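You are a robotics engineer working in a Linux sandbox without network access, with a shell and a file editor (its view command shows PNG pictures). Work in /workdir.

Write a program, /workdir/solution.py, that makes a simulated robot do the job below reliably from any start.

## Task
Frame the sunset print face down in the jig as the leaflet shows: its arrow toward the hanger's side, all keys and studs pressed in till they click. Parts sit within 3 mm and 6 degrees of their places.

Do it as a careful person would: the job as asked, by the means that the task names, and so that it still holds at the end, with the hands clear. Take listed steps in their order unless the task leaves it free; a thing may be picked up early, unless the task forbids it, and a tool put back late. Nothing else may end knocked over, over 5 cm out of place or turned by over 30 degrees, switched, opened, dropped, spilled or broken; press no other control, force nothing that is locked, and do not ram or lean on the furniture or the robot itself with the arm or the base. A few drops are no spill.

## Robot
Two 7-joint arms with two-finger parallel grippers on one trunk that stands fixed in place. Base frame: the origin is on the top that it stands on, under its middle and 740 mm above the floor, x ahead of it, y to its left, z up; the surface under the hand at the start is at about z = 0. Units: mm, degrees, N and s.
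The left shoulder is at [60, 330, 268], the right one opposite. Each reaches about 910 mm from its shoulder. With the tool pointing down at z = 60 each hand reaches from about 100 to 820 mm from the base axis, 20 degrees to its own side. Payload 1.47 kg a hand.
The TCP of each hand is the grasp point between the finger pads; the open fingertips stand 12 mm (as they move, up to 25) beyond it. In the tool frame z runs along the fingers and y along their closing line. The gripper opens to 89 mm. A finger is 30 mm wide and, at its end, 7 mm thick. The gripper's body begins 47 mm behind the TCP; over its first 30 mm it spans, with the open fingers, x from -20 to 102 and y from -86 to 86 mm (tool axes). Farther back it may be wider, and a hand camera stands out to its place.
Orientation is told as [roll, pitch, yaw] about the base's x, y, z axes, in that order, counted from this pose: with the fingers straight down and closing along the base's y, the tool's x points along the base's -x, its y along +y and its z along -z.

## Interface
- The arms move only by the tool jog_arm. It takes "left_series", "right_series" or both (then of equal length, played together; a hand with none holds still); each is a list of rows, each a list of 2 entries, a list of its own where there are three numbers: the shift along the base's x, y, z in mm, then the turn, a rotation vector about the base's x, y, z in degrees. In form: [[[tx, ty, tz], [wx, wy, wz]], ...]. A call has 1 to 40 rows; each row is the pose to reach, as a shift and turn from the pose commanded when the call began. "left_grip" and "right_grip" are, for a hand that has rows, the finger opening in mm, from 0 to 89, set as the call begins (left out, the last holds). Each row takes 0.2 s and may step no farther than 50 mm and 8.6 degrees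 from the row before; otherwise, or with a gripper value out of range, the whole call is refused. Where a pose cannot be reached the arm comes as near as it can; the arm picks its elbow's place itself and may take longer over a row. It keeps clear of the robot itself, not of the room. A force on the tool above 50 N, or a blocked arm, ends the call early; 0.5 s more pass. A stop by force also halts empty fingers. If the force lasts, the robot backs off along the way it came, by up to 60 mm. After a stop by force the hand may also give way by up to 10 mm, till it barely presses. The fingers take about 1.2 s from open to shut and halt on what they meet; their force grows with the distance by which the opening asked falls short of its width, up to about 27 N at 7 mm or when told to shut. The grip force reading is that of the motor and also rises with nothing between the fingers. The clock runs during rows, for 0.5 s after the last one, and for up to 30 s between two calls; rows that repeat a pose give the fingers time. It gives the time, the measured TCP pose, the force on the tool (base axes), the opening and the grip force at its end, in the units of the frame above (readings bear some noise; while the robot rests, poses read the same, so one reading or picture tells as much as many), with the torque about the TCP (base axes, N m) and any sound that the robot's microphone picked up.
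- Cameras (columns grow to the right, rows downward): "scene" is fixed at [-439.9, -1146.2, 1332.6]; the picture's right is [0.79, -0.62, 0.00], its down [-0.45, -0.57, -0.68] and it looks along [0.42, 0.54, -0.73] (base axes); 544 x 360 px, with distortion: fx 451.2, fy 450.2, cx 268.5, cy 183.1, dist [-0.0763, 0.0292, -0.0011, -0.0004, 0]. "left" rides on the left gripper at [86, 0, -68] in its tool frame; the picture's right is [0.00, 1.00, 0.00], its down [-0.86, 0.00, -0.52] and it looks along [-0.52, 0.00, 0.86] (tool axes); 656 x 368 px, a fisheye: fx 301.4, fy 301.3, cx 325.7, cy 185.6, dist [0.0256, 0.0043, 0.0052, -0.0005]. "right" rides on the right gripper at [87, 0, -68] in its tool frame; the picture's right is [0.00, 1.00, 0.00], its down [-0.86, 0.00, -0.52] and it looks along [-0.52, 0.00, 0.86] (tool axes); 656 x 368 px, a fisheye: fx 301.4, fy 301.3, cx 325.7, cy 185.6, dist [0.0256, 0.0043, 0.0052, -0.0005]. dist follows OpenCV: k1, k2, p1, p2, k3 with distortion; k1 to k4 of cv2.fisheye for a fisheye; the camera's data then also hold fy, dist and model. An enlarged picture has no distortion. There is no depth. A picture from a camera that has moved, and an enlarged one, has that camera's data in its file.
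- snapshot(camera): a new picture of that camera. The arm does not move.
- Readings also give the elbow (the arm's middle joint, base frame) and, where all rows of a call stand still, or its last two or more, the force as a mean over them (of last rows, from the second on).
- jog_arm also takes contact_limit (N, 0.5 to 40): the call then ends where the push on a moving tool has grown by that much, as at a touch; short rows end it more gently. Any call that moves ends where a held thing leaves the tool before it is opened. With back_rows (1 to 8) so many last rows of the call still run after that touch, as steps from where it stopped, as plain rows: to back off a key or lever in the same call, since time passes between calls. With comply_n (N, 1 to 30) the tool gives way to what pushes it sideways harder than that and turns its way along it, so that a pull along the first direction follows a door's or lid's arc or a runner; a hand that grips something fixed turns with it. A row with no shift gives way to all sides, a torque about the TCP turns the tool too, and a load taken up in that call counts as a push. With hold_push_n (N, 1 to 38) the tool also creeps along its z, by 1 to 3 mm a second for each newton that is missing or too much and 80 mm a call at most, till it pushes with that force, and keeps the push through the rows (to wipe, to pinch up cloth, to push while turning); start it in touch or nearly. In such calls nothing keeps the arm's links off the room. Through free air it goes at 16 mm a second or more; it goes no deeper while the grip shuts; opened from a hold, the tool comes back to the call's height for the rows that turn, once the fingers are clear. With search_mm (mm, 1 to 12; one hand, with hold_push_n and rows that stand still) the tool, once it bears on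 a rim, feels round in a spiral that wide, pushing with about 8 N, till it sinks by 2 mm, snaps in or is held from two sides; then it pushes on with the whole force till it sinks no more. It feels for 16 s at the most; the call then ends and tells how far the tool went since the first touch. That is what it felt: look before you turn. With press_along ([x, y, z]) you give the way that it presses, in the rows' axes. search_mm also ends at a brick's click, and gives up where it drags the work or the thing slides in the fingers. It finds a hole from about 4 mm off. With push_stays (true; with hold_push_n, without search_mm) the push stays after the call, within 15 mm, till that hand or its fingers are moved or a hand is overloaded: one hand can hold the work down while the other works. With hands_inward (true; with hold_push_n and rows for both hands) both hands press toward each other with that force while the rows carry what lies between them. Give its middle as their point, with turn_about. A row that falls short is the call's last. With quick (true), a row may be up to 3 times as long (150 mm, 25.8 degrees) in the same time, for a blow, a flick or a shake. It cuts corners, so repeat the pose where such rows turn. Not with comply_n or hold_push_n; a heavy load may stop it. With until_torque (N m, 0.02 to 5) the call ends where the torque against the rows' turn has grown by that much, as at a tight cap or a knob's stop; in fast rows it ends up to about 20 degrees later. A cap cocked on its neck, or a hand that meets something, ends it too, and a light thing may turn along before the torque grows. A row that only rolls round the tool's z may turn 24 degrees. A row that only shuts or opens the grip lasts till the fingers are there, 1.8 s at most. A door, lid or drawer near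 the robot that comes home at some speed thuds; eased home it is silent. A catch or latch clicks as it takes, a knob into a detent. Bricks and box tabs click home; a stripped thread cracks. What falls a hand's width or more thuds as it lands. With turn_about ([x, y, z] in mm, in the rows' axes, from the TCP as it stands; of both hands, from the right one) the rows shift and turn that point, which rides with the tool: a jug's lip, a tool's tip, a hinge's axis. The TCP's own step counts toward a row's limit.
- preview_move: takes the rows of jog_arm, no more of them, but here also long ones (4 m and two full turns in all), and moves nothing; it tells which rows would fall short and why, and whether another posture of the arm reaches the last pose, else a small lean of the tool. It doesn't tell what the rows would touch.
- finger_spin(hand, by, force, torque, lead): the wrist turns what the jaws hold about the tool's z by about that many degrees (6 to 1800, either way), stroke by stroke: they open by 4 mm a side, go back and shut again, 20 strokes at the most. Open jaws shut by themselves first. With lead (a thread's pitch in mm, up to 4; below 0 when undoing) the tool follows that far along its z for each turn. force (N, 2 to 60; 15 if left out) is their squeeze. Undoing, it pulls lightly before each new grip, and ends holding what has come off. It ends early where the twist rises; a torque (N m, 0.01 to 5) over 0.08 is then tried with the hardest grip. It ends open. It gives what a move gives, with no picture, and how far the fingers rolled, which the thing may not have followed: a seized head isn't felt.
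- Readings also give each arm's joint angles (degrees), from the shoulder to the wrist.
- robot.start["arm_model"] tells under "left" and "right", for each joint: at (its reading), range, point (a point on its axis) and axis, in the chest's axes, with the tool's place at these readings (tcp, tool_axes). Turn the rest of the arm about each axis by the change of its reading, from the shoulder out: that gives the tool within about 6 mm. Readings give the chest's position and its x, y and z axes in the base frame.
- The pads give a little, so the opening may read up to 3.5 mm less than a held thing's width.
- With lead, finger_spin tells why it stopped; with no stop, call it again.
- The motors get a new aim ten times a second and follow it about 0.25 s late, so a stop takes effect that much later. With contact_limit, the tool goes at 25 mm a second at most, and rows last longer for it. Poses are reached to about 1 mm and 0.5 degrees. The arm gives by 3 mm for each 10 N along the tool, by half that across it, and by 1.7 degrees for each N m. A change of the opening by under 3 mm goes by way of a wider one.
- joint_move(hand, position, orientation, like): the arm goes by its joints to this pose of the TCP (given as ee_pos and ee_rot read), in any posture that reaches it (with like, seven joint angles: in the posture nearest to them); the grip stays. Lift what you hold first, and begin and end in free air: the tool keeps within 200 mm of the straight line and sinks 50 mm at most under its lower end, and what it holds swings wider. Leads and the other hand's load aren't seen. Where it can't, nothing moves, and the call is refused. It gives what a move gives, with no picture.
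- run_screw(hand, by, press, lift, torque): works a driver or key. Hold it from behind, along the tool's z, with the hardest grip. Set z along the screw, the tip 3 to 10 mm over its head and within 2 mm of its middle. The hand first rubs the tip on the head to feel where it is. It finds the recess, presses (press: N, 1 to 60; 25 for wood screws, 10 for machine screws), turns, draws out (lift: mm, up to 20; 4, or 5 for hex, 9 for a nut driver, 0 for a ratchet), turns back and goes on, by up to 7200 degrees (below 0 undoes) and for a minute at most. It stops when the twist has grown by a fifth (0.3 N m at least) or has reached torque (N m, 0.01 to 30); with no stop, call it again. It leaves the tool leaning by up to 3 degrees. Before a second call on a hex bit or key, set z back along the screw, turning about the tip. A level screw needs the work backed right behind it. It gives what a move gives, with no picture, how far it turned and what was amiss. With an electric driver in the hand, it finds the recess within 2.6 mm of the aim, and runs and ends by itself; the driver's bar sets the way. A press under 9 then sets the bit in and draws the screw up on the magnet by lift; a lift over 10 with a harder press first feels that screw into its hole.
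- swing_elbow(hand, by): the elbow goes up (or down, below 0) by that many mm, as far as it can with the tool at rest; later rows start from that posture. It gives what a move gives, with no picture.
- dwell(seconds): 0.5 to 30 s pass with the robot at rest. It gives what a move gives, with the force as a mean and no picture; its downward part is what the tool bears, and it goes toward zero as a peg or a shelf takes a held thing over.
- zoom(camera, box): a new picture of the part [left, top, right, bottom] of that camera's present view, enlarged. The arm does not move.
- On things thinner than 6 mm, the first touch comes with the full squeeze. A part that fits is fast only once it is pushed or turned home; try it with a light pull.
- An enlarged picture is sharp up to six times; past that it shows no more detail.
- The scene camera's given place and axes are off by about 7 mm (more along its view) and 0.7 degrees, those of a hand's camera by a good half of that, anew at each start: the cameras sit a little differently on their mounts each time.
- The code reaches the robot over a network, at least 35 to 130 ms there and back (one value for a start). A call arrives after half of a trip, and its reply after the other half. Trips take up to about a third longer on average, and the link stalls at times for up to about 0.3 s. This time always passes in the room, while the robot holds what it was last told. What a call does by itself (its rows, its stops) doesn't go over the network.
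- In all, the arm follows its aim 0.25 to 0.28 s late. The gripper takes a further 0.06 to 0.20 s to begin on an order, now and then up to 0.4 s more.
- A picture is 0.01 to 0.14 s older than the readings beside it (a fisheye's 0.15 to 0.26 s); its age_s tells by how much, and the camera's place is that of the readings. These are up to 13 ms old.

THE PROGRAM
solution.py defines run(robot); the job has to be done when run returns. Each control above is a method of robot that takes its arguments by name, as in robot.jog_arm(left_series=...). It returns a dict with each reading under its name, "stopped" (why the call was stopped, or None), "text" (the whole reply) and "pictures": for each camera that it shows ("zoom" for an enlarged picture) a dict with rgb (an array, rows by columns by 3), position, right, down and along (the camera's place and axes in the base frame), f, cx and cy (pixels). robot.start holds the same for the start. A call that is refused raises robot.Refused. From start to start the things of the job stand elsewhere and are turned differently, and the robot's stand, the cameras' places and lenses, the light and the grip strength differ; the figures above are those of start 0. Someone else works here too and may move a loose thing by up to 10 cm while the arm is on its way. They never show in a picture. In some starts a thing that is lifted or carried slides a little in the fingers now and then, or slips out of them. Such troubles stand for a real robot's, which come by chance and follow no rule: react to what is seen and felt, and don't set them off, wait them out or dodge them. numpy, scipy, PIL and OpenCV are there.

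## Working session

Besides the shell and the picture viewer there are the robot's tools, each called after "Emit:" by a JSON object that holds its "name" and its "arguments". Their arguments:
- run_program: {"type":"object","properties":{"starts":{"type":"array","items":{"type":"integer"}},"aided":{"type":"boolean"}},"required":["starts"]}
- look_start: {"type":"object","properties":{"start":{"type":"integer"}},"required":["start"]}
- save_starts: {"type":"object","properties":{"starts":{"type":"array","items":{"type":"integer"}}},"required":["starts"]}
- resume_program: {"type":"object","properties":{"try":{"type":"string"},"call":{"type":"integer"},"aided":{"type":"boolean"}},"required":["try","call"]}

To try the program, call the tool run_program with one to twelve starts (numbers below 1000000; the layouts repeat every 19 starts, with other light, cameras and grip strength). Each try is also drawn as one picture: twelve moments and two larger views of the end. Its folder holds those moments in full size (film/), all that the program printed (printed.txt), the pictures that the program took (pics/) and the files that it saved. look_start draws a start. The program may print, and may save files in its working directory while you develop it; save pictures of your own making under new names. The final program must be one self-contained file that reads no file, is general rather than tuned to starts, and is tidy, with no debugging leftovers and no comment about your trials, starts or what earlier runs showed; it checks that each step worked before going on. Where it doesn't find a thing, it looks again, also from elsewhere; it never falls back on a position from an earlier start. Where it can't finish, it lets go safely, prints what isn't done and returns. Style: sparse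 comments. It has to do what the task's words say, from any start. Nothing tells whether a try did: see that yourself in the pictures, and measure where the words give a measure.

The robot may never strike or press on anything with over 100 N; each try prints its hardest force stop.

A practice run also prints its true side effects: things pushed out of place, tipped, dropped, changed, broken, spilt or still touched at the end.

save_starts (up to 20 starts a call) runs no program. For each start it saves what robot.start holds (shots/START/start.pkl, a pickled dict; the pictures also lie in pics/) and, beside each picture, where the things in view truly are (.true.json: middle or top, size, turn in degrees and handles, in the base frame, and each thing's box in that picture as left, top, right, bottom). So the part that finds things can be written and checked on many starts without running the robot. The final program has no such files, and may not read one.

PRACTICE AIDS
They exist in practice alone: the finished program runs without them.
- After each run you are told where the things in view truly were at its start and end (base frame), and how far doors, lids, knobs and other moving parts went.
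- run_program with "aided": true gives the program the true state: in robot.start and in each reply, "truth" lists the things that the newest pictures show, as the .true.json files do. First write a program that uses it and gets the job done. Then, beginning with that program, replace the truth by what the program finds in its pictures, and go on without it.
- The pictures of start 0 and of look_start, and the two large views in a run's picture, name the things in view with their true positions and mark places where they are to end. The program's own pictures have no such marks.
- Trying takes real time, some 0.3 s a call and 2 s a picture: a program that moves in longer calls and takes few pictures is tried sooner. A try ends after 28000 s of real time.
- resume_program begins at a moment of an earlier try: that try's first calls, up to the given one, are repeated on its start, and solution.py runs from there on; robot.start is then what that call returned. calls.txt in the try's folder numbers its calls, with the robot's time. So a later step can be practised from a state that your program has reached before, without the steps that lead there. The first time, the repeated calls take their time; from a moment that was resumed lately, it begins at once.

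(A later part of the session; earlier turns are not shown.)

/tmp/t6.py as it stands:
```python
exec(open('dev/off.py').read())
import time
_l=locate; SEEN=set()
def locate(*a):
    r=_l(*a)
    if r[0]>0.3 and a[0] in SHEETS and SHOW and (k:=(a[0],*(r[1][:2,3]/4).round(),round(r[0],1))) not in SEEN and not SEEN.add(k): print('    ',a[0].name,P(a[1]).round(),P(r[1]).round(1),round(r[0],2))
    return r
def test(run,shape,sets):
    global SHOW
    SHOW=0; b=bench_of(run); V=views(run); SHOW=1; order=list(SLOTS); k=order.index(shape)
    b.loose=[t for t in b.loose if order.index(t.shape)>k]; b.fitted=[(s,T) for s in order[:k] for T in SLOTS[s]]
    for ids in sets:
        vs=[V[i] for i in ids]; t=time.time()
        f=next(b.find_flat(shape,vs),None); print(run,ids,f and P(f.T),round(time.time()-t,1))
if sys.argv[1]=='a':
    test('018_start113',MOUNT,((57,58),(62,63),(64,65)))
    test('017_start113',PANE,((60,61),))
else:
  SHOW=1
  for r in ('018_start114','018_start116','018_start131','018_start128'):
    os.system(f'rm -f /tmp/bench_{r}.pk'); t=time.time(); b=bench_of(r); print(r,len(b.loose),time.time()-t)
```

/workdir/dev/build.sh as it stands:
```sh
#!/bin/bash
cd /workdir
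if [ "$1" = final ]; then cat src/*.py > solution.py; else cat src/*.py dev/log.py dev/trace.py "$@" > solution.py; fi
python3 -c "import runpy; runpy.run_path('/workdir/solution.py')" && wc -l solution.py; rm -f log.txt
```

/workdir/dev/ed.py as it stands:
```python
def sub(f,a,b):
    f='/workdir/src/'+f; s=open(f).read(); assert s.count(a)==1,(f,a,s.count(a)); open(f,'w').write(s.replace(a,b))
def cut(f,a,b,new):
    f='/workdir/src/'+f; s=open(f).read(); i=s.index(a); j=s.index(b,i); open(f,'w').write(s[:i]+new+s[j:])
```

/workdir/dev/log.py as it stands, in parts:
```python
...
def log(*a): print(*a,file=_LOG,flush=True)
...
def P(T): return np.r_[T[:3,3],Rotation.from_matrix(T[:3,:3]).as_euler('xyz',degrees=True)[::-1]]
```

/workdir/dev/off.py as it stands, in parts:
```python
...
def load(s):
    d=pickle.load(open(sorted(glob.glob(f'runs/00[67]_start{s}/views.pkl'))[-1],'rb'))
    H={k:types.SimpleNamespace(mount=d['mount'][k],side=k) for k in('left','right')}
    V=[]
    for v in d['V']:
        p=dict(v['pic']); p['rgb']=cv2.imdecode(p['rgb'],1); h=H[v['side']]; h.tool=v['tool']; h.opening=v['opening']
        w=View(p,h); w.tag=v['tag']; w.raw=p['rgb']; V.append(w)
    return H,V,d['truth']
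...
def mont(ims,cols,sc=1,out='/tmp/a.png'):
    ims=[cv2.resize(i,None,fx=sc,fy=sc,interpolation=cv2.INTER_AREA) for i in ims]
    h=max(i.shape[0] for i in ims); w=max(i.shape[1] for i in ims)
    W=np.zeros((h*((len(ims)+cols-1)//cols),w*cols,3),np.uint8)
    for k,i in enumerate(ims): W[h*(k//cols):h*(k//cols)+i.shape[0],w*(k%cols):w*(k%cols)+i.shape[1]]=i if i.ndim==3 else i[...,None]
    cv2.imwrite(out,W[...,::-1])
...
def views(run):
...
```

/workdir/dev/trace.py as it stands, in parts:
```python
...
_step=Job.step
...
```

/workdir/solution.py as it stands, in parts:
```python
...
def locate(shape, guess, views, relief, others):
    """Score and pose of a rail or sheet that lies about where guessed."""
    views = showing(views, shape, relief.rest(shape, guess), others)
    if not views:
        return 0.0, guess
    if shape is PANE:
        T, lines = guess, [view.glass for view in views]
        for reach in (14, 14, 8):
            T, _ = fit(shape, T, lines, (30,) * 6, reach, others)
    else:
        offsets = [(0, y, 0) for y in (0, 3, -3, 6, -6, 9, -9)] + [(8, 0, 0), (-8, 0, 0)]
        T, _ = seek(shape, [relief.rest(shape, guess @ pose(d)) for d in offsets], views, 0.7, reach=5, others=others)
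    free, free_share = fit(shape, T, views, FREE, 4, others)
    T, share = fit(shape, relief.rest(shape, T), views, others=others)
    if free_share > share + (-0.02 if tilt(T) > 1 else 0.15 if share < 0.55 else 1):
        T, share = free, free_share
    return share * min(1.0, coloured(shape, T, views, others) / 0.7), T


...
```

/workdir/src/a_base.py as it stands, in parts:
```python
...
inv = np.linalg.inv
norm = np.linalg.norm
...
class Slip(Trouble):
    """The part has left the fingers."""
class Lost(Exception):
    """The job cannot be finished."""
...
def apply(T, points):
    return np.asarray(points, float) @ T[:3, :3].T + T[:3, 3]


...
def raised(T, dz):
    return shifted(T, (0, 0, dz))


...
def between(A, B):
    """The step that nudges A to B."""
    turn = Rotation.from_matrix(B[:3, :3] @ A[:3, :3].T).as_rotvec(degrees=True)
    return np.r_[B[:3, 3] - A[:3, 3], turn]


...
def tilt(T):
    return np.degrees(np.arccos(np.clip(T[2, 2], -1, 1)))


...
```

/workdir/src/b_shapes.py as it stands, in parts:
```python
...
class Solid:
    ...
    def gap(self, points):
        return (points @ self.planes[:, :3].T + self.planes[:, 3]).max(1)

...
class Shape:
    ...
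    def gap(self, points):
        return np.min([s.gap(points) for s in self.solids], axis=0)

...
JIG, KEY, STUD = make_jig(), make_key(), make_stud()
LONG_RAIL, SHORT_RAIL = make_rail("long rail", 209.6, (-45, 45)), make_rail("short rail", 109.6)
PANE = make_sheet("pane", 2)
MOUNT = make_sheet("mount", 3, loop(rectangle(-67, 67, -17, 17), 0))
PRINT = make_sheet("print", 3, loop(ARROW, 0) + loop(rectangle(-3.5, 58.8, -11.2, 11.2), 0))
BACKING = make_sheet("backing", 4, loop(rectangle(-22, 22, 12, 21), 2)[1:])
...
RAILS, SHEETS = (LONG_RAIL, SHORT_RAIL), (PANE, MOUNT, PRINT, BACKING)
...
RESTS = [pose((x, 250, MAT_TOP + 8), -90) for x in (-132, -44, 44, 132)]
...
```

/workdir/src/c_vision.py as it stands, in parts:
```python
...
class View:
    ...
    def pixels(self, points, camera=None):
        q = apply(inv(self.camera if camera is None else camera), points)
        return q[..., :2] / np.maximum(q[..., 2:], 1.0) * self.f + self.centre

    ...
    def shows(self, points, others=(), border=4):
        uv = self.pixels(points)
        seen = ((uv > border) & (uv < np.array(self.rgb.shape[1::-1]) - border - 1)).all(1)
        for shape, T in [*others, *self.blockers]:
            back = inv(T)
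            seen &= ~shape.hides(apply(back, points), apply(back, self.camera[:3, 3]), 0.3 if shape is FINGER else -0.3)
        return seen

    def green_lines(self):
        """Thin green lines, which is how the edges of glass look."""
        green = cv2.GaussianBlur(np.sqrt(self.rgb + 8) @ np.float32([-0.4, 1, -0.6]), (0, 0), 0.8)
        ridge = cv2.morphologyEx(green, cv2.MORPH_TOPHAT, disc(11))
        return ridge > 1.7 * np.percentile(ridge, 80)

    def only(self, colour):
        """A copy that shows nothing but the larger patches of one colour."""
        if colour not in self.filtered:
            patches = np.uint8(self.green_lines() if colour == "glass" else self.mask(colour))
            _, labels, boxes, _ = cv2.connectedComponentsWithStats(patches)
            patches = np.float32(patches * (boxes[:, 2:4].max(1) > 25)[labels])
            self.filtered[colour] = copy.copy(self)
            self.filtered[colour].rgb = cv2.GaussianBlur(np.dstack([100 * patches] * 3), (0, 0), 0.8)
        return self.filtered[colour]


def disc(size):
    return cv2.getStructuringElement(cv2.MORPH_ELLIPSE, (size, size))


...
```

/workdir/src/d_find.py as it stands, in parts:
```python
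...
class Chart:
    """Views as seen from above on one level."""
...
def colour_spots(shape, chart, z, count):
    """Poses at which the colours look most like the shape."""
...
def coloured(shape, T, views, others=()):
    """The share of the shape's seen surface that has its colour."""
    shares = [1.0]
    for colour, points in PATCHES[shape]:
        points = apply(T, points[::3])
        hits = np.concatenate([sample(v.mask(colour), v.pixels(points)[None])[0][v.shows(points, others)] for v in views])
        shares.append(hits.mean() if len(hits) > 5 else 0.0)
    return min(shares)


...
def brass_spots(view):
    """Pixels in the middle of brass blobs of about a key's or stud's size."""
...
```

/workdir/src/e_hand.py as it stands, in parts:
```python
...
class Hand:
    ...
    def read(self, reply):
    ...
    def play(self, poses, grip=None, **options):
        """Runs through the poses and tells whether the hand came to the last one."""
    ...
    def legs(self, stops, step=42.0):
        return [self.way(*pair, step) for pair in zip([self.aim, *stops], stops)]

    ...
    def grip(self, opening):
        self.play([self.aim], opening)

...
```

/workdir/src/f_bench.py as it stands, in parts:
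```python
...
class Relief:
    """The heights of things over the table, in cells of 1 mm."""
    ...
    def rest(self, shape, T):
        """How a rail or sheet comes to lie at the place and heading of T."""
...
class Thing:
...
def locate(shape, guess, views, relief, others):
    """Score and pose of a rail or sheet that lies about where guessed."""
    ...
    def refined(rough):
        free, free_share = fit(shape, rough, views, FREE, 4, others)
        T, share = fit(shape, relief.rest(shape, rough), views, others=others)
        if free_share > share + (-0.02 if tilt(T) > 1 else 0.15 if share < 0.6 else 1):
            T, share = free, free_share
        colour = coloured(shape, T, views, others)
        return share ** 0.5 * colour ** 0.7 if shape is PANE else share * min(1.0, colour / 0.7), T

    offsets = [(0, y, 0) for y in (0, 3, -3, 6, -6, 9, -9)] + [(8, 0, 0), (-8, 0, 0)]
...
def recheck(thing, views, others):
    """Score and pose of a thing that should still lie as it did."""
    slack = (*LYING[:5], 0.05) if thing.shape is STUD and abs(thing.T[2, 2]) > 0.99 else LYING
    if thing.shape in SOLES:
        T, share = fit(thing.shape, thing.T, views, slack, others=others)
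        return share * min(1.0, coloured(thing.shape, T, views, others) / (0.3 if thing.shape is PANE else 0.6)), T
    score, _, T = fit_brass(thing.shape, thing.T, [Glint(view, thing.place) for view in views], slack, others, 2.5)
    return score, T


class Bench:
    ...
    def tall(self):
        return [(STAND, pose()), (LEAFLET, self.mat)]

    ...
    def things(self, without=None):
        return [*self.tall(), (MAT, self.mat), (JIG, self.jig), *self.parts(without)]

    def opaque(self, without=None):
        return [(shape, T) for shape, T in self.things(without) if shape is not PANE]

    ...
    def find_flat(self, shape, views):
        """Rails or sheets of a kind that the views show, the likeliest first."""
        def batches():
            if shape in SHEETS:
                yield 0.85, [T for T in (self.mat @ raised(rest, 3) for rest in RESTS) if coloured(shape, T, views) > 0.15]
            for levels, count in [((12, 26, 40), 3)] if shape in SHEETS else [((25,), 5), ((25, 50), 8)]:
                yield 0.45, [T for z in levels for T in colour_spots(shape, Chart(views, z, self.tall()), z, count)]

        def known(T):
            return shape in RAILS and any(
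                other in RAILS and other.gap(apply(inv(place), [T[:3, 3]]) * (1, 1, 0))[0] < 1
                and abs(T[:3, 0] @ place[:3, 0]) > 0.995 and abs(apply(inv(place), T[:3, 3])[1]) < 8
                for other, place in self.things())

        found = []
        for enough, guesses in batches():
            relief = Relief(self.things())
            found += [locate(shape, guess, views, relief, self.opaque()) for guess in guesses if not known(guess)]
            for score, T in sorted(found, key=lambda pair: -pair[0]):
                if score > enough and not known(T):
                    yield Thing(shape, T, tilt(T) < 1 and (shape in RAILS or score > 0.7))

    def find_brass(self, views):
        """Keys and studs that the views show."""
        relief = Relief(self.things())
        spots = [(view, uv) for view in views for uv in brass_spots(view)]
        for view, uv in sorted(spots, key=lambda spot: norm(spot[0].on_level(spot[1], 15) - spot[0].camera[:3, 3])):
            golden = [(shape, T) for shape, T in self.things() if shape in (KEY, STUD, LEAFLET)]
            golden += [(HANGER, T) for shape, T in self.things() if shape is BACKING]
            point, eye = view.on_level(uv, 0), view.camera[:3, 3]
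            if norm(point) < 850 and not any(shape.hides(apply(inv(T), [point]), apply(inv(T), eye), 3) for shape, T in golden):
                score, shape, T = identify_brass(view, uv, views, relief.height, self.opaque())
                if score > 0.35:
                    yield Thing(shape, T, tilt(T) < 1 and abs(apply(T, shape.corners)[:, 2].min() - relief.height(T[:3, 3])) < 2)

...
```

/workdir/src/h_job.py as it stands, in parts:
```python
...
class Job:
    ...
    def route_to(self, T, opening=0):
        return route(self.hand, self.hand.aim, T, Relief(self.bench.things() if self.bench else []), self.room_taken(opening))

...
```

View /tmp/a.png

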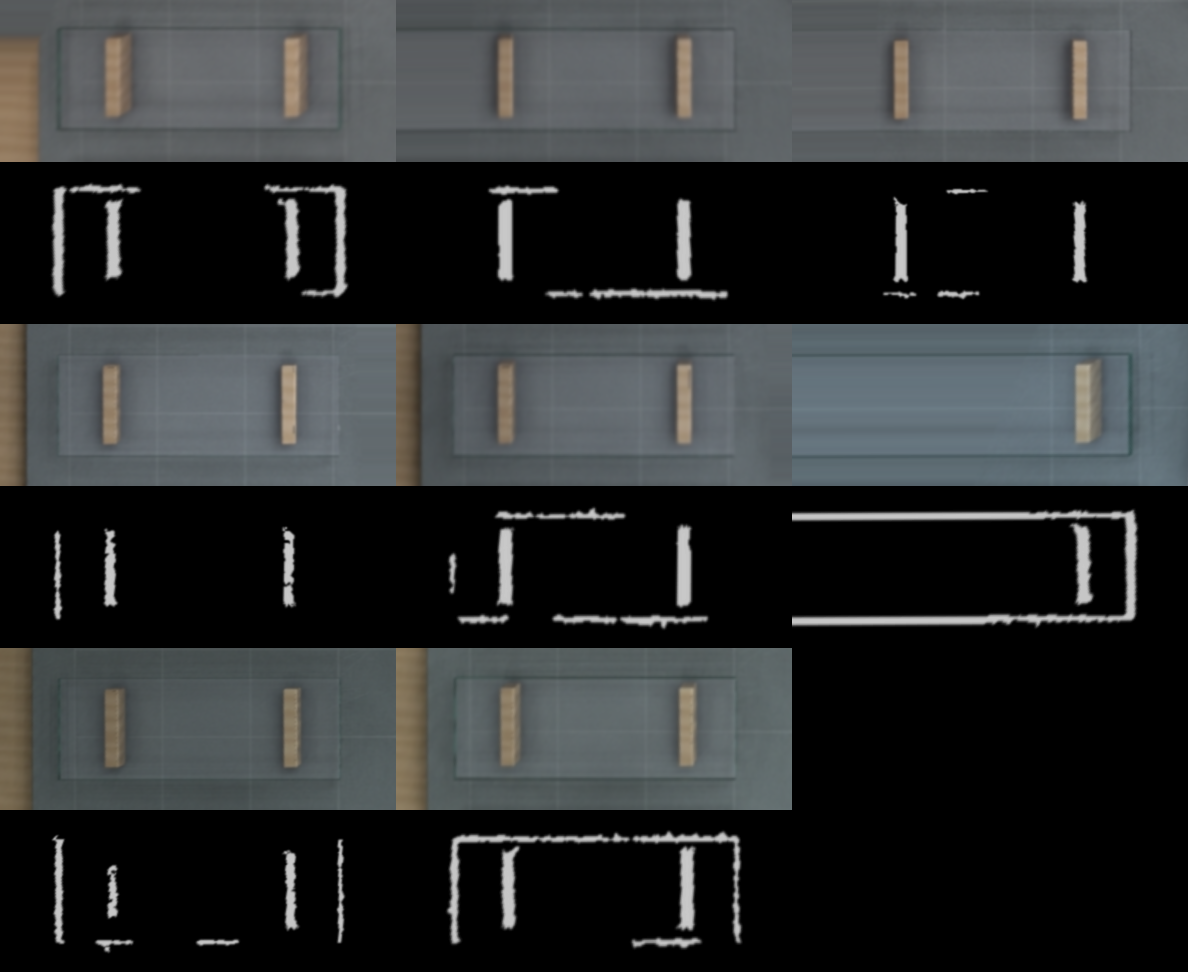

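```bash
cd /workdir && cat > /tmp/e.py <<'E'
exec(open('/workdir/dev/ed.py').read())
cut('c_vision.py','        green = cv2.Gauss','    def only','''        level = cv2.GaussianBlur(np.sqrt(self.rgb + 8), (0, 0), 0.8)
        green, warm = (cv2.morphologyEx(level @ np.float32(mix), cv2.MORPH_TOPHAT, disc(15)) for mix in ((-0.4, 1, -0.6), (1, 0, -1)))
        return (green > 1.6 * np.percentile(green, 80)) & (cv2.dilate(warm, disc(3)) < 0.5)

''')
sub('f_bench.py','''        colour = coloured(shape, T, views, others)
        return share ** 0.5 * colour ** 0.7 if shape is PANE else share * min(1.0, colour / 0.7), T
''','''        return share * min(1.0, coloured(shape, T, views, others) / 0.7), T
''')
sub('f_bench.py','/ (0.3 if thing.shape is PANE else 0.6))','/ 0.6)')
sub('d_find.py','''"""The share of the shape's seen surface that has its colour."""''','''"""The share of the shape's seen surface that has its colour; glass shows it only from the side."""''')
sub('d_find.py','shares.append(hits.mean() if len','shares.append(hits.mean() * (2 if shape is PANE else 1) if len')
cut('f_bench.py','        def batches():','    def find_brass','''        def known(T):
            return shape in RAILS and any(
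                other in RAILS and other.gap(apply(inv(place), [T[:3, 3]]) * (1, 1, 0))[0] < 1
                and abs(T[:3, 0] @ place[:3, 0]) > 0.995 and abs(apply(inv(place), T[:3, 3])[1]) < 8
                for other, place in self.things())

        relief, found = Relief(self.things()), []
        for guess in (self.mat @ raised(rest, 3) for rest in RESTS if shape in SHEETS):
            if coloured(shape, guess, views) > 0.15:
                score, T = locate(shape, guess, views, relief, self.opaque())
                found.append((score, T))
                if score > 0.55 and norm(between(guess, T)) < 3:
                    yield Thing(shape, T)
        levels, count = ((12, 26, 40), 3) if shape in SHEETS else ((25, 50), 8)
        for guesses in itertools.zip_longest(*(colour_spots(shape, Chart(views, z, self.tall()), z, count) for z in levels)):
            found += [locate(shape, T, views, relief, self.opaque()) for T in guesses if T is not None and not known(T)]
            found.sort(key=lambda pair: -pair[0])
            yield from (Thing(shape, T, tilt(T) < 1) for score, T in found if score > 0.72 and not known(T))
        yield from (Thing(shape, T, tilt(T) < 1 and shape in RAILS) for score, T in found if score > 0.45 and not known(T))

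''')
E
python3 /tmp/e.py; export OMP_NUM_THREADS=1; python3 /tmp/t6.py a > /tmp/o1 2>&1 & python3 /tmp/t6.py b > /tmp/o2 2>&1; wait; cat /tmp/o1 /tmp/o2
```

```text
     mount [468. 290.  12.  92.   0.   0.] [471.4 287.9  18.4  89.4  -2.5  -6.9] 0.85
     mount [472. 270.  40.  88.   0.   0.] [471.4 287.9  18.4  89.4  -2.5  -6.9] 0.85
018_start113 (57, 58) [471.4  287.92  18.4   89.39  -2.53  -6.87] 18.8
     mount [406.  44.  12. -84.   0.   0.] [411.7  42.7  37.8 -90.   -5.1  -0.3] 0.95
018_start113 (62, 63) [411.67  42.68  37.8  -89.98  -5.07  -0.34] 16.5
018_start113 (64, 65) [411.64  42.53  37.99 -90.01  -5.14  -0.38] 15.9
     pane [350. 184.  12.  88.   0.   0.] [360.  178.4  38.   91.4  11.9  -6.2] 0.74
     pane [354. 174.  26.  88.   0.   0.] [360.  178.5  39.3  91.6  12.3  -2.8] 0.76
017_start113 (60, 61) [360.03 178.52  39.35  91.64  12.33  -2.84] 18.7
     backing [392. 164.  20. -90.   0.   0.] [391.4 164.7  21.1 -90.1   0.    0. ] 0.6
     print [216. 165.  20. -90.   0.   0.] [215.6 164.7  20.  -89.9   0.    0. ] 0.71
     mount [480. 164.  20. -90.   0.   0.] [479.6 164.7  20.1 -89.9   0.    0. ] 0.86
     pane [304. 165.  20. -90.   0.   0.] [302.4 170.1  14.3 -90.2   0.4   0.8] 0.83
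     pane [300. 168.  12.  88.   0.   0.] [302.9 165.8  19.   90.   -0.   -0. ] 0.76
018_start114 16 69.32619524002075
     backing [391. 266.  20. -90.  -0.   0.] [390.7 265.1  21.  -90.    0.    0. ] 0.92
     print [215. 266.  20. -90.  -0.   0.] [214.7 265.4  19.9 -89.9  -0.    0. ] 0.78
     mount [479. 266.  20. -90.  -0.   0.] [478.7 265.2  20.  -90.   -0.    0. ] 1.0
     pane [303. 266.  20. -90.  -0.   0.] [302.9 265.3  18.9 -89.5  -0.    0. ] 0.68
018_start116 16 51.083655834198
     backing [391. 465.  20. -90.   0.   0.] [391.1 464.6  21.1 -90.    0.    0. ] 0.74
     print [215. 465.  20. -90.   0.   0.] [215.5 464.5  20.  -90.    0.    0. ] 0.69
     mount [479. 465.  20. -90.   0.   0.] [478.9 464.7  20.1 -90.1   0.    0. ] 0.84
     pane [303. 465.  20. -90.   0.   0.] [303.2 464.6  19.  -90.1   0.    0. ] 0.73
018_start131 16 41.95269012451172
     backing [391. 365.  20. -90.  -0.   0.] [391.  364.8  20.9 -90.   -0.    0. ] 0.88
     print [215. 365.  20. -90.  -0.   0.] [215.2 364.5  19.8 -89.8  -0.    0. ] 0.9
     mount [479. 365.  20. -90.  -0.   0.] [479.2 364.7  19.9 -90.   -0.    0. ] 0.97
     pane [303. 365.  20. -90.  -0.   0.] [302.8 365.1  18.8 -89.8  -0.    0. ] 0.67
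018_start128 16 29.97234606742859
```

```bash
cd /workdir && cat > /tmp/e.py <<'E'
exec(open('/workdir/dev/ed.py').read())
sub('f_bench.py','''        if free_share > share + (-0.02 if tilt(T) > 1 else 0.15 if share < 0.6 else 1):
            T, share = free, free_share
''','''        free_share -= -0.02 if tilt(T) > 1 else 0.15 if share < 0.6 else 1
        if free_share > share:
            T, share = free, free_share
''')
sub('f_bench.py','''        relief, found = Relief(self.things()), []
''','''        def better_than(least):
            for score, T in sorted(found, key=lambda pair: -pair[0]):
                if score > least and not known(T):
                    yield Thing(shape, T, score > 0.6 and tilt(T) < 1 and norm(between(T, relief.rest(shape, T))) < 1.5)

        relief, found = Relief(self.things()), []
''')
cut('f_bench.py','            found.sort(key','    def find_brass','''            yield from better_than(0.72)
        yield from better_than(0.45)

''')
E
python3 /tmp/e.py; cat > dev/drop.py <<'E'

# practice only: lets go of parts on the way, to exercise the recovery
_P={LONG_RAIL:0.25,SHORT_RAIL:0.25,KEY:0.25,STUD:0.3,PANE:0.6,MOUNT:0.6,PRINT:0.6,BACKING:0.6}
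_RNG=[]; _N={}
_travel=Job.travel
def _dtravel(s,T,**o):
    if not _RNG: _RNG.append(np.random.default_rng(int(s.robot.start['pictures']['left']['rgb'].sum())))
    r=_RNG[0]
    if s.load and not o and r.random()<_P[s.load.shape]*0.5**_N.get(s.load.shape,0):
        _N[s.load.shape]=_N.get(s.load.shape,0)+1
        h=s.hand; poses=[X for leg in h.legs(s.route_to(T),30) for X in leg]
        k=int(r.integers(1,len(poses))); log('DROP',s.load.shape.name,k,len(poses),P(poses[k]@s.held).round())
        h.play(poses[:k]); h.play((poses[k:]+poses[-1:]*3)[:3],s.width+14); h.grip(0)
        raise Slip('a part was let go for practice')
    return _travel(s,T,**o)
Job.travel=_dtravel
def _cap(s,shape):
    if s.robot.t>2800 or s.robot.n>1700: raise Lost('dev cap')
    return _step(s,shape)
Job.step=_cap
E
dev/build.sh dev/drop.py
```

```text
1860 solution.py
```

Emit:
{"name": "run_program", "arguments": {"starts": [127,114,134,137,139,140,142,144]}}

```text
start 127: the program ran to its end; ended at 1969 s after 1092 calls; force stops 0; side effects: none; picture: runs/019_start127/film.png
truly, at the start (base frame, mm): framing jig middle [412.0, 65.0, 19.0], turned -90.0 degrees; long mitred rail middle [115.0, 162.0, 9.0], turned -98.0 degrees; short mitred rail middle [442.0, -124.0, 18.0], turned 0.0 degrees; long mitred rail middle [207.0, 65.0, 18.0], turned -90.0 degrees; short mitred rail middle [477.0, -218.0, 18.0], turned -97.0 degrees; narrow pane middle [303.0, 315.0, 18.0], turned -90.0 degrees; window mount middle [479.0, 315.0, 18.0], turned -90.0 degrees; sunset print middle [215.0, 315.0, 19.0], turned -90.0 degrees; frame backing middle [391.0, 315.0, 20.0], turned -90.0 degrees; butterfly key middle [173.0, -299.0, 7.0], turned -148.0 degrees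; butterfly key middle [266.0, -145.0, 16.0], turned 163.0 degrees; butterfly key middle [66.0, -90.0, 7.0], turned 116.0 degrees; butterfly key middle [191.0, -82.0, 16.0], turned -36.0 degrees; press stud middle [175.0, -237.0, 19.0], turned -158.0 degrees; press stud middle [418.0, -298.0, 10.0], turned 5.0 degrees; press stud middle [338.0, -320.0, 10.0], turned -91.0 degrees
truly, at the end (base frame, mm): framing jig middle [412.0, 65.0, 19.0], turned -90.0 degrees; long mitred rail middle [452.0, 65.0, 30.0], turned 90.0 degrees; short mitred rail middle [413.0, -25.0, 30.0], turned 0.0 degrees; long mitred rail middle [373.0, 65.0, 30.0], turned -90.0 degrees; short mitred rail middle [413.0, 154.0, 30.0], turned 180.0 degrees; narrow pane middle [413.0, 65.0, 27.0], turned -90.0 degrees; window mount middle [412.0, 64.0, 30.0], turned -90.0 degrees; sunset print middle [413.0, 64.0, 33.0], turned -90.0 degrees; frame backing middle [413.0, 65.0, 37.0], turned -90.0 degrees; butterfly key middle [452.0, 154.0, 35.0], turned 90.0 degrees; butterfly key middle [374.0, 154.0, 35.0], turned 180.0 degrees; butterfly key middle [452.0, -24.0, 35.0], turned 0.0 degrees; butterfly key middle [374.0, -24.0, 35.0], turned -89.0 degrees; press stud middle [448.0, 110.0, 39.0], turned -71.0 degrees; press stud middle [378.0, 20.0, 39.0], turned 5.0 degrees; press stud middle [448.0, 20.0, 39.0], turned -93.0 degrees
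Looking again: a part was let go for practice.
Looking again: the key is not as it was.
Looking again: the key does not go in.
Looking again: a part was let go for practice.
Looking again: the pane is not seated.
Looking again: a part was let go for practice.
Looking again: the mount does not go in.
Looking again: a part was let go for practice.
Looking again: a part slipped out of the fingers.
The print is framed.

start 114: the program ran to its end; ended at 1783 s after 979 calls; force stops 0; side effects: none; picture: runs/019_start114/film.png
truly, at the start (base frame, mm): framing jig middle [412.0, -85.0, 19.0], turned -90.0 degrees; long mitred rail middle [272.0, -85.0, 18.0], turned -90.0 degrees; short mitred rail middle [528.0, -437.0, 16.0], turned -160.0 degrees; long mitred rail middle [207.0, -85.0, 18.0], turned -90.0 degrees; short mitred rail middle [442.0, -345.0, 18.0], turned 0.0 degrees; narrow pane middle [303.0, 165.0, 18.0], turned -90.0 degrees; window mount middle [479.0, 165.0, 18.0], turned -90.0 degrees; sunset print middle [215.0, 165.0, 19.0], turned -90.0 degrees; frame backing middle [391.0, 165.0, 20.0], turned -90.0 degrees; butterfly key middle [191.0, -424.0, 16.0], turned 67.0 degrees; butterfly key middle [179.0, -299.0, 16.0], turned -171.0 degrees; butterfly key middle [34.0, -205.0, 7.0], turned 172.0 degrees; butterfly key middle [386.0, -296.0, 16.0], turned -55.0 degrees; press stud middle [140.0, -420.0, 10.0], turned 144.0 degrees; press stud middle [357.0, -357.0, 19.0], turned 102.0 degrees; press stud middle [191.0, -256.0, 19.0], turned -7.0 degrees
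truly, at the end (base frame, mm): framing jig middle [411.0, -85.0, 19.0], turned -90.0 degrees; long mitred rail middle [450.0, -86.0, 30.0], turned 89.0 degrees; short mitred rail middle [412.0, 5.0, 30.0], turned 179.0 degrees; long mitred rail middle [371.0, -84.0, 30.0], turned -90.0 degrees; short mitred rail middle [410.0, -175.0, 30.0], turned -1.0 degrees; narrow pane middle [411.0, -86.0, 27.0], turned -90.0 degrees; window mount middle [411.0, -86.0, 30.0], turned 89.0 degrees; sunset print middle [410.0, -86.0, 33.0], turned -90.0 degrees; frame backing middle [410.0, -86.0, 37.0], turned -91.0 degrees; butterfly key middle [373.0, 5.0, 35.0], turned 179.0 degrees; butterfly key middle [371.0, -173.0, 35.0], turned -91.0 degrees; butterfly key middle [449.0, -175.0, 35.0], turned -1.0 degrees; butterfly key middle [451.0, 3.0, 35.0], turned -90.0 degrees; press stud middle [445.0, -130.0, 39.0], turned 171.0 degrees; press stud middle [375.0, -129.0, 39.0], turned 98.0 degrees; press stud middle [446.0, -40.0, 39.0], turned 8.0 degrees
Looking again: a part was let go for practice.
Looking again: a part was let go for practice.
Looking again: a part was let go for practice.
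Looking again: a part was let go for practice.
Looking again: a part slipped out of the fingers.
Looking again: a part was let go for practice.
Looking again: a part was let go for practice.
Looking again: the stud is not seated.
Looking again: a part was let go for practice.
The print is framed.

start 134: the program ran to its end; ended at 2019 s after 1064 calls; force stops 0; side effects: none; picture: runs/019_start134/film.png
truly, at the start (base frame, mm): framing jig middle [412.0, 15.0, 19.0], turned -90.0 degrees; long mitred rail middle [119.0, -70.0, 9.0], turned 106.0 degrees; short mitred rail middle [437.0, -171.0, 18.0], turned 170.0 degrees; long mitred rail middle [207.0, 15.0, 18.0], turned -90.0 degrees; short mitred rail middle [502.0, -264.0, 18.0], turned 62.0 degrees; narrow pane middle [303.0, 265.0, 18.0], turned -90.0 degrees; window mount middle [479.0, 265.0, 18.0], turned -90.0 degrees; sunset print middle [215.0, 265.0, 19.0], turned -90.0 degrees; frame backing middle [391.0, 265.0, 20.0], turned -90.0 degrees; butterfly key middle [336.0, -194.0, 16.0], turned 31.0 degrees; butterfly key middle [175.0, -273.0, 16.0], turned 24.0 degrees; butterfly key middle [277.0, -98.0, 16.0], turned -91.0 degrees; butterfly key middle [428.0, -243.0, 16.0], turned 58.0 degrees; press stud middle [180.0, -327.0, 19.0], turned 32.0 degrees; press stud middle [253.0, -23.0, 19.0], turned -7.0 degrees; press stud middle [293.0, 12.0, 19.0], turned 62.0 degrees
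truly, at the end (base frame, mm): framing jig middle [412.0, 15.0, 19.0], turned -90.0 degrees; long mitred rail middle [452.0, 15.0, 30.0], turned 90.0 degrees; short mitred rail middle [412.0, 105.0, 30.0], turned -180.0 degrees; long mitred rail middle [372.0, 16.0, 30.0], turned -90.0 degrees; short mitred rail middle [412.0, -75.0, 30.0], turned 0.0 degrees; narrow pane middle [412.0, 16.0, 27.0], turned -90.0 degrees; window mount middle [412.0, 15.0, 30.0], turned -90.0 degrees; sunset print middle [412.0, 14.0, 33.0], turned -90.0 degrees; frame backing middle [412.0, 15.0, 37.0], turned -90.0 degrees; butterfly key middle [373.0, -73.0, 35.0], turned 89.0 degrees; butterfly key middle [451.0, 104.0, 35.0], turned -90.0 degrees; butterfly key middle [373.0, 104.0, 35.0], turned -1.0 degrees; butterfly key middle [451.0, -74.0, 35.0], turned 1.0 degrees; press stud middle [447.0, -30.0, 39.0], turned 27.0 degrees; press stud middle [377.0, 61.0, 39.0], turned -11.0 degrees; press stud middle [447.0, 60.0, 39.0], turned -46.0 degrees
Looking again: a part was let go for practice.
Looking again: the fingers did not get down to the long rail.
Looking again: the fingers did not get down to the long rail.
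Looking again: the fingers did not get down to the long rail.
Looking again: the long rail is not as it was.
Looking again: a part was let go for practice.
Looking again: a part was let go for practice.
Looking again: the key is not as it was.
Looking again: a part was let go for practice.
Looking again: a part was let go for practice.
Looking again: the print is not where it was.
Looking again: a part was let go for practice.
Looking again: a part was let go for practice.
Looking again: a part was let go for practice.
The print is framed.

start 137: the program ran to its end; ended at 1837 s after 973 calls; force stops 0; side effects: none; picture: runs/019_start137/film.png
truly, at the start (base frame, mm): framing jig middle [412.0, 15.0, 19.0], turned -90.0 degrees; long mitred rail middle [284.0, 32.0, 18.0], turned -96.0 degrees; short mitred rail middle [443.0, -173.0, 18.0], turned -15.0 degrees; long mitred rail middle [207.0, 15.0, 18.0], turned -90.0 degrees; short mitred rail middle [413.0, -288.0, 18.0], turned 10.0 degrees; narrow pane middle [303.0, 265.0, 18.0], turned -90.0 degrees; window mount middle [479.0, 265.0, 18.0], turned -90.0 degrees; sunset print middle [215.0, 265.0, 19.0], turned -90.0 degrees; frame backing middle [391.0, 265.0, 20.0], turned -90.0 degrees; butterfly key middle [161.0, -126.0, 7.0], turned 94.0 degrees; butterfly key middle [308.0, -390.0, 7.0], turned -71.0 degrees; butterfly key middle [98.0, -135.0, 7.0], turned -153.0 degrees; butterfly key middle [346.0, -198.0, 16.0], turned -176.0 degrees; press stud middle [275.0, -206.0, 19.0], turned 127.0 degrees; press stud middle [157.0, -22.0, 10.0], turned 148.0 degrees; press stud middle [323.0, -299.0, 19.0], turned -70.0 degrees
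truly, at the end (base frame, mm): framing jig middle [412.0, 15.0, 19.0], turned -90.0 degrees; long mitred rail middle [374.0, 15.0, 30.0], turned -90.0 degrees; short mitred rail middle [413.0, -75.0, 30.0], turned 0.0 degrees; long mitred rail middle [452.0, 15.0, 30.0], turned 90.0 degrees; short mitred rail middle [413.0, 105.0, 30.0], turned -180.0 degrees; narrow pane middle [413.0, 14.0, 27.0], turned -90.0 degrees; window mount middle [413.0, 15.0, 30.0], turned -90.0 degrees; sunset print middle [413.0, 15.0, 33.0], turned -90.0 degrees; frame backing middle [413.0, 15.0, 37.0], turned -90.0 degrees; butterfly key middle [452.0, 104.0, 35.0], turned 89.0 degrees; butterfly key middle [452.0, -74.0, 35.0], turned 180.0 degrees; butterfly key middle [374.0, -74.0, 35.0], turned 91.0 degrees; butterfly key middle [374.0, 104.0, 35.0], turned -180.0 degrees; press stud middle [378.0, -30.0, 39.0], turned 122.0 degrees; press stud middle [378.0, 60.0, 39.0], turned 146.0 degrees; press stud middle [527.0, -27.0, 19.0], turned -52.0 degrees
Looking again: a part was let go for practice.
Looking again: a part was let go for practice.
Looking again: it found no way there; nothing moved.
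Looking again: a part was let go for practice.
Looking again: the mount is not seated.
Looking again: a part was let go for practice.
Looking again: a part was let go for practice.
Not done: stud. Stopped at the first of these, as it was not found on the table.

start 139: the program ran to its end; ended at 1052 s after 582 calls; force stops 0; side effects: none; picture: runs/019_start139/film.png
truly, at the start (base frame, mm): framing jig middle [412.0, 115.0, 19.0], turned -90.0 degrees; long mitred rail middle [163.0, -223.0, 15.0], turned 92.0 degrees; short mitred rail middle [442.0, -75.0, 18.0], turned 0.0 degrees; long mitred rail middle [178.0, 146.0, 18.0], turned -90.0 degrees; short mitred rail middle [453.0, -191.0, 18.0], turned 92.0 degrees; narrow pane middle [303.0, 365.0, 18.0], turned -90.0 degrees; window mount middle [479.0, 365.0, 18.0], turned -90.0 degrees; sunset print middle [215.0, 365.0, 19.0], turned -90.0 degrees; frame backing middle [391.0, 365.0, 20.0], turned -90.0 degrees; butterfly key middle [297.0, 61.0, 16.0], turned -44.0 degrees; butterfly key middle [304.0, 232.0, 16.0], turned -164.0 degrees; butterfly key middle [295.0, -32.0, 16.0], turned 133.0 degrees; butterfly key middle [122.0, 15.0, 7.0], turned 104.0 degrees; press stud middle [273.0, -163.0, 19.0], turned -74.0 degrees; press stud middle [232.0, -293.0, 10.0], turned 131.0 degrees; press stud middle [404.0, -116.0, 19.0], turned -102.0 degrees
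truly, at the end (base frame, mm): framing jig middle [412.0, 115.0, 19.0], turned -90.0 degrees; long mitred rail middle [451.0, 115.0, 30.0], turned 90.0 degrees; short mitred rail middle [412.0, 25.0, 30.0], turned 0.0 degrees; long mitred rail middle [372.0, 115.0, 30.0], turned -90.0 degrees; short mitred rail middle [412.0, 204.0, 30.0], turned -180.0 degrees; narrow pane middle [412.0, 114.0, 27.0], turned 90.0 degrees; window mount middle [413.0, 114.0, 30.0], turned 90.0 degrees; sunset print middle [325.0, 228.0, 22.0], turned -101.0 degrees; frame backing middle [391.0, 365.0, 20.0], turned -90.0 degrees; butterfly key middle [373.0, 204.0, 35.0], turned 0.0 degrees; butterfly key middle [451.0, 204.0, 35.0], turned -90.0 degrees; butterfly key middle [451.0, 26.0, 35.0], turned -180.0 degrees; butterfly key middle [373.0, 26.0, 35.0], turned 90.0 degrees; press stud middle [273.0, -163.0, 19.0], turned -74.0 degrees; press stud middle [232.0, -293.0, 10.0], turned 131.0 degrees; press stud middle [404.0, -116.0, 19.0], turned -102.0 degrees
Looking again: a part was let go for practice.
Looking again: a part was let go for practice.
Looking again: the short rail does not go in.
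Looking again: a part was let go for practice.
Not done: print, backing, stud, stud, stud, stud. Stopped at the first of these, as no way was found to take the print.

start 140: the program ran to its end; ended at 1595 s after 880 calls; force stops 0; side effects: none; picture: runs/019_start140/film.png
truly, at the start (base frame, mm): framing jig middle [412.0, 115.0, 19.0], turned -90.0 degrees; long mitred rail middle [272.0, 115.0, 18.0], turned -90.0 degrees; short mitred rail middle [368.0, -275.0, 9.0], turned 8.0 degrees; long mitred rail middle [207.0, 115.0, 18.0], turned -90.0 degrees; short mitred rail middle [195.0, -270.0, 9.0], turned -9.0 degrees; narrow pane middle [303.0, 365.0, 18.0], turned -90.0 degrees; window mount middle [479.0, 365.0, 18.0], turned -90.0 degrees; sunset print middle [215.0, 365.0, 19.0], turned -90.0 degrees; frame backing middle [391.0, 365.0, 20.0], turned -90.0 degrees; butterfly key middle [189.0, -46.0, 16.0], turned 173.0 degrees; butterfly key middle [491.0, -135.0, 16.0], turned 18.0 degrees; butterfly key middle [158.0, -210.0, 7.0], turned -134.0 degrees; butterfly key middle [486.0, -83.0, 16.0], turned 9.0 degrees; press stud middle [402.0, -101.0, 19.0], turned -69.0 degrees; press stud middle [196.0, -107.0, 19.0], turned 57.0 degrees; press stud middle [420.0, -52.0, 19.0], turned 129.0 degrees
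truly, at the end (base frame, mm): framing jig middle [412.0, 115.0, 19.0], turned -90.0 degrees; long mitred rail middle [373.0, 116.0, 30.0], turned -90.0 degrees; short mitred rail middle [413.0, 25.0, 30.0], turned 0.0 degrees; long mitred rail middle [452.0, 115.0, 30.0], turned 90.0 degrees; short mitred rail middle [412.0, 205.0, 30.0], turned 180.0 degrees; narrow pane middle [412.0, 115.0, 27.0], turned 90.0 degrees; window mount middle [413.0, 115.0, 30.0], turned 90.0 degrees; sunset print middle [413.0, 114.0, 33.0], turned -90.0 degrees; frame backing middle [413.0, 115.0, 37.0], turned -90.0 degrees; butterfly key middle [452.0, 204.0, 35.0], turned -90.0 degrees; butterfly key middle [373.0, 27.0, 35.0], turned 90.0 degrees; butterfly key middle [452.0, 26.0, 35.0], turned 180.0 degrees; butterfly key middle [373.0, 204.0, 35.0], turned 1.0 degrees; press stud middle [448.0, 160.0, 39.0], turned -67.0 degrees; press stud middle [377.0, 71.0, 39.0], turned 64.0 degrees; press stud middle [448.0, 70.0, 39.0], turned 117.0 degrees
Looking again: a part was let go for practice.
Looking again: the short rail is not where it was.
Looking again: the short rail is not where it was.
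Looking again: a part was let go for practice.
Looking again: a part was let go for practice.
Looking again: a part was let go for practice.
Looking again: a part was let go for practice.
Looking again: a part was let go for practice.
The print is framed.

start 142: the program ran to its end; ended at 1721 s after 934 calls; force stops 0; side effects: none; picture: runs/019_start142/film.png
truly, at the start (base frame, mm): framing jig middle [362.0, 65.0, 19.0], turned -90.0 degrees; long mitred rail middle [222.0, 65.0, 18.0], turned -90.0 degrees; short mitred rail middle [392.0, -124.0, 18.0], turned 0.0 degrees; long mitred rail middle [157.0, 65.0, 18.0], turned -90.0 degrees; short mitred rail middle [458.0, -271.0, 18.0], turned -87.0 degrees; narrow pane middle [253.0, 315.0, 18.0], turned -90.0 degrees; window mount middle [429.0, 315.0, 18.0], turned -90.0 degrees; sunset print middle [165.0, 315.0, 19.0], turned -90.0 degrees; frame backing middle [341.0, 315.0, 20.0], turned -90.0 degrees; butterfly key middle [127.0, -79.0, 16.0], turned -18.0 degrees; butterfly key middle [392.0, -247.0, 16.0], turned -39.0 degrees; butterfly key middle [131.0, -125.0, 16.0], turned 160.0 degrees; butterfly key middle [257.0, -299.0, 7.0], turned -52.0 degrees; press stud middle [111.0, 113.0, 10.0], turned -169.0 degrees; press stud middle [77.0, -221.0, 10.0], turned -156.0 degrees; press stud middle [338.0, -242.0, 19.0], turned 34.0 degrees
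truly, at the end (base frame, mm): framing jig middle [362.0, 65.0, 19.0], turned -90.0 degrees; long mitred rail middle [322.0, 66.0, 30.0], turned -90.0 degrees; short mitred rail middle [362.0, -25.0, 30.0], turned 0.0 degrees; long mitred rail middle [402.0, 65.0, 30.0], turned 90.0 degrees; short mitred rail middle [362.0, 155.0, 30.0], turned 180.0 degrees; narrow pane middle [363.0, 65.0, 27.0], turned -90.0 degrees; window mount middle [362.0, 64.0, 30.0], turned -90.0 degrees; sunset print middle [362.0, 64.0, 33.0], turned -90.0 degrees; frame backing middle [362.0, 65.0, 37.0], turned -90.0 degrees; butterfly key middle [323.0, 154.0, 35.0], turned -1.0 degrees; butterfly key middle [323.0, -23.0, 35.0], turned -90.0 degrees; butterfly key middle [401.0, 154.0, 35.0], turned -90.0 degrees; butterfly key middle [401.0, -24.0, 35.0], turned -2.0 degrees; press stud middle [398.0, 110.0, 39.0], turned -78.0 degrees; press stud middle [398.0, 20.0, 39.0], turned -67.0 degrees; press stud middle [327.0, 21.0, 39.0], turned 34.0 degrees
Looking again: a part was let go for practice.
Looking again: a part was let go for practice.
Looking again: a part was let go for practice.
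Looking again: a part was let go for practice.
Looking again: the key is not as it was.
Looking again: a part was let go for practice.
Looking again: a part slipped out of the fingers.
Looking again: the print is not seated.
Looking again: the fingers did not close on the print.
The print is framed.

start 144: the program ran to its end; ended at 1489 s after 868 calls; force stops 0; side effects: none; picture: runs/019_start144/film.png
truly, at the start (base frame, mm): framing jig middle [412.0, 115.0, 19.0], turned -90.0 degrees; long mitred rail middle [270.0, -121.0, 18.0], turned 86.0 degrees; short mitred rail middle [463.0, -64.0, 18.0], turned 164.0 degrees; long mitred rail middle [207.0, 115.0, 18.0], turned -90.0 degrees; short mitred rail middle [366.0, -334.0, 9.0], turned 4.0 degrees; narrow pane middle [303.0, 365.0, 18.0], turned -90.0 degrees; window mount middle [479.0, 365.0, 18.0], turned -90.0 degrees; sunset print middle [215.0, 365.0, 19.0], turned -90.0 degrees; frame backing middle [391.0, 365.0, 20.0], turned -90.0 degrees; butterfly key middle [429.0, -226.0, 16.0], turned -67.0 degrees; butterfly key middle [269.0, 60.0, 16.0], turned -172.0 degrees; butterfly key middle [106.0, -62.0, 7.0], turned -102.0 degrees; butterfly key middle [165.0, -204.0, 12.0], turned -62.0 degrees; press stud middle [114.0, 56.0, 10.0], turned 23.0 degrees; press stud middle [477.0, -213.0, 19.0], turned 29.0 degrees; press stud middle [188.0, -159.0, 19.0], turned 93.0 degrees
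truly, at the end (base frame, mm): framing jig middle [411.0, 115.0, 19.0], turned -90.0 degrees; long mitred rail middle [451.0, 116.0, 30.0], turned 90.0 degrees; short mitred rail middle [412.0, 26.0, 30.0], turned 0.0 degrees; long mitred rail middle [372.0, 115.0, 30.0], turned -90.0 degrees; short mitred rail middle [411.0, 205.0, 30.0], turned -180.0 degrees; narrow pane middle [412.0, 116.0, 27.0], turned 90.0 degrees; window mount middle [411.0, 115.0, 30.0], turned 90.0 degrees; sunset print middle [411.0, 115.0, 33.0], turned -90.0 degrees; frame backing middle [411.0, 115.0, 37.0], turned -90.0 degrees; butterfly key middle [372.0, 204.0, 35.0], turned 0.0 degrees; butterfly key middle [450.0, 205.0, 34.0], turned -2.0 degrees; butterfly key middle [373.0, 26.0, 35.0], turned -90.0 degrees; butterfly key middle [451.0, 26.0, 35.0], turned 0.0 degrees; press stud middle [376.0, 160.0, 39.0], turned 76.0 degrees; press stud middle [377.0, 70.0, 39.0], turned 29.0 degrees; press stud middle [446.0, 71.0, 39.0], turned 95.0 degrees
Looking again: the long rail is not as it was.
Looking again: a part was let go for practice.
Looking again: a part was let go for practice.
Looking again: a part was let go for practice.
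Looking again: a part was let go for practice.
Looking again: a part was let go for practice.
Looking again: a part slipped out of the fingers.
The print is framed.
```

```bash
cd /workdir; grep -c leant runs/019*/log.txt | tr '\n' ' '; for r in 137 139; do n=$(grep -n '^DROP' runs/019_start$r/log.txt | tail -1 | cut -d: -f1); sed -n "$n,\$p" runs/019_start$r/log.txt | grep -v '   #' | cut -c1-180 | head -22; echo; done
```

```text
runs/019_start114/log.txt:0 runs/019_start127/log.txt:0 runs/019_start134/log.txt:0 runs/019_start137/log.txt:0 runs/019_start139/log.txt:0 runs/019_start140/log.txt:0 runs/019_start142/log.txt:0 runs/019_start144/log.txt:0 DROP stud 10 12 [447. -30.  66.   0.  -0.  -0.]
!! step Slip a part was let go for practice
RECOVER
LOOK_ROUND [446.1 -29.7 62.7]
=fit jig [v102 v103] [ 0.49  0.45  0.   -0.   -0.01 -0.11] 1.00
=review [v102 v103] -> []
PICK <stud [ 229.6 -363.3 14. -4.5 -0. 0. ] s1 f0>
=choose_plan -> Plan(c2.3 right w21.6 m8.0 tip[-4.5 0. -1.3] Goal([446.6 -30.2 42.7 0.1 -0. -0. ] slot) put[ 446. -30. 66. -180. -9. 0.])
=recheck <stud [ 229.6 -363.3 14. -4.5 -0. 0. ] s1 f1> [v104] -> [0.93 [ 229.84 -363.24 14. -4.47 -0. 0. ]]
=recheck <stud [ 229.8 -363.2 14. -4.5 -0. 0. ] s1 f1> [v105] -> [0.97 [ 229.31 -363.11 14. -4.47 0. -0. ]]
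=in_fingers v105 -> [[ 2.52 0.12 24.15 -0. 5.7 179.97] 1.00]
INSERT Goal([446.6 -30.2 42.7 0.1 -0. -0. ] slot)
=in_fingers v106 -> [[ 2.04 0.12 24.67 -0. 5.54 179.94] 0.96]
=fit frame [v106] [ 1.18  0.25 -0.02 -0.01 -0.02 -0.1 ] 0.78
SECURE <stud [447.7 -30.1 42.7 -90. -0. 0. ] s1 f0>
SURVEY
=fit jig [v107 v108 v109 v110 v111 v112 v113 v114] [ 0.38  2.77  0.02 -0.02  0.01  2.02] 0.89
=review [v107 v108 v109 v110 v111 v112 v113 v114] -> []
SURVEY
=fit jig [v115 v116 v117 v118 v119 v120 v121 v122] [ 2.15  2.94  0.    0.   -0.02 -1.95] 0.88
=review [v115 v116 v117 v118 v119 v120 v121 v122] -> []
SURVEY

DROP print 6 13 [ 322.  228.   66. -100.    4.    0.]
!! step Slip a part was let go for practice
RECOVER
LOOK_ROUND [358.6 183.6 58.1]
=fit jig [v65 v66] [-0.28 -0.27 -0.   -0.01  0.   -0.06] 0.84
=recheck <backing [391.1 365.2 20.8 -89.9 -0. 0. ] s1 f0> [v65] -> [0.95 [390.8 364.48 20.84 -89.96 -0.03 0.02]]
=review [v65 v66] -> [<print [ 323.9 227.5 22.9 -100.6 0.3 23. ] s0 f0>]
INSPECT <print [ 323.9 227.5 22.9 -100.6 0.3 23. ] s0 f0>
=review [v67 v68] -> [<print [ 324.2 227.7 22.9 -100.5 0.2 23. ] s0 f0>]
PICK <print [ 324.2 227.7 22.9 -100.5 0.2 23. ] s1 f0>
=choose_plan ->
INSPECT <print [ 324.2 227.7 22.9 -100.5 0.2 23. ] s0 f1>
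=review [v69 v70] -> [<print [ 324.1 227.7 23. -100.5 0.2 23. ] s0 f0>]
PICK <print [ 324.1 227.7 23. -100.5 0.2 23. ] s1 f0>
=choose_plan ->
INSPECT <print [ 324.1 227.7 23. -100.5 0.2 23. ] s0 f1>
=review [v71 v72] -> [<print [ 324.2 228. 23.4 -100.5 0. 23.1] s0 f0>]
PICK <print [ 324.2 228. 23.4 -100.5 0. 23.1] s1 f0>
=choose_plan ->
INSPECT <print [ 324.2 228. 23.4 -100.5 0. 23.1] s0 f1>
=review [v73 v74] -> [<print [ 324.2 228. 23.5 -100.5 0. 23.2] s0 f0>]
PICK <print [ 324.2 228. 23.5 -100.5 0. 23.2] s1 f0>
```

```bash
cd /workdir && cat > /tmp/t6.py <<'E'
exec(open('dev/off.py').read())
V=views('019_start137'); W=views('019_start139')
ims=[V[102].raw,V[103].raw]
for i in range(107,115):
    v=V[i]; p=np.array([[527,-27,22.]])
    if v.shows(p)[0]:
        u=v.pixels(p)[0]; print(i,u,[s.round() for s in brass_spots(v) if norm(s-u)<30])
        if len(ims)<4: ims.append(v.raw)
for i in (102,103):
    v=V[i]; u=v.pixels(p)[0]; print(i,u,[s.round() for s in brass_spots(v) if norm(s-u)<30])
mont(ims+[W[67].raw,W[68].raw],3,0.6)
E
OMP_NUM_THREADS=1 python3 /tmp/t6.py
```

```text
107 [214.71 265.25] [array([218., 260.], dtype=float32)]
112 [523.55 288.99] [array([520., 284.], dtype=float32)]
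102 [322.11 163.4 ] [array([321., 156.], dtype=float32)]
103 [457.66 316.2 ] [array([460., 312.], dtype=float32)]
```

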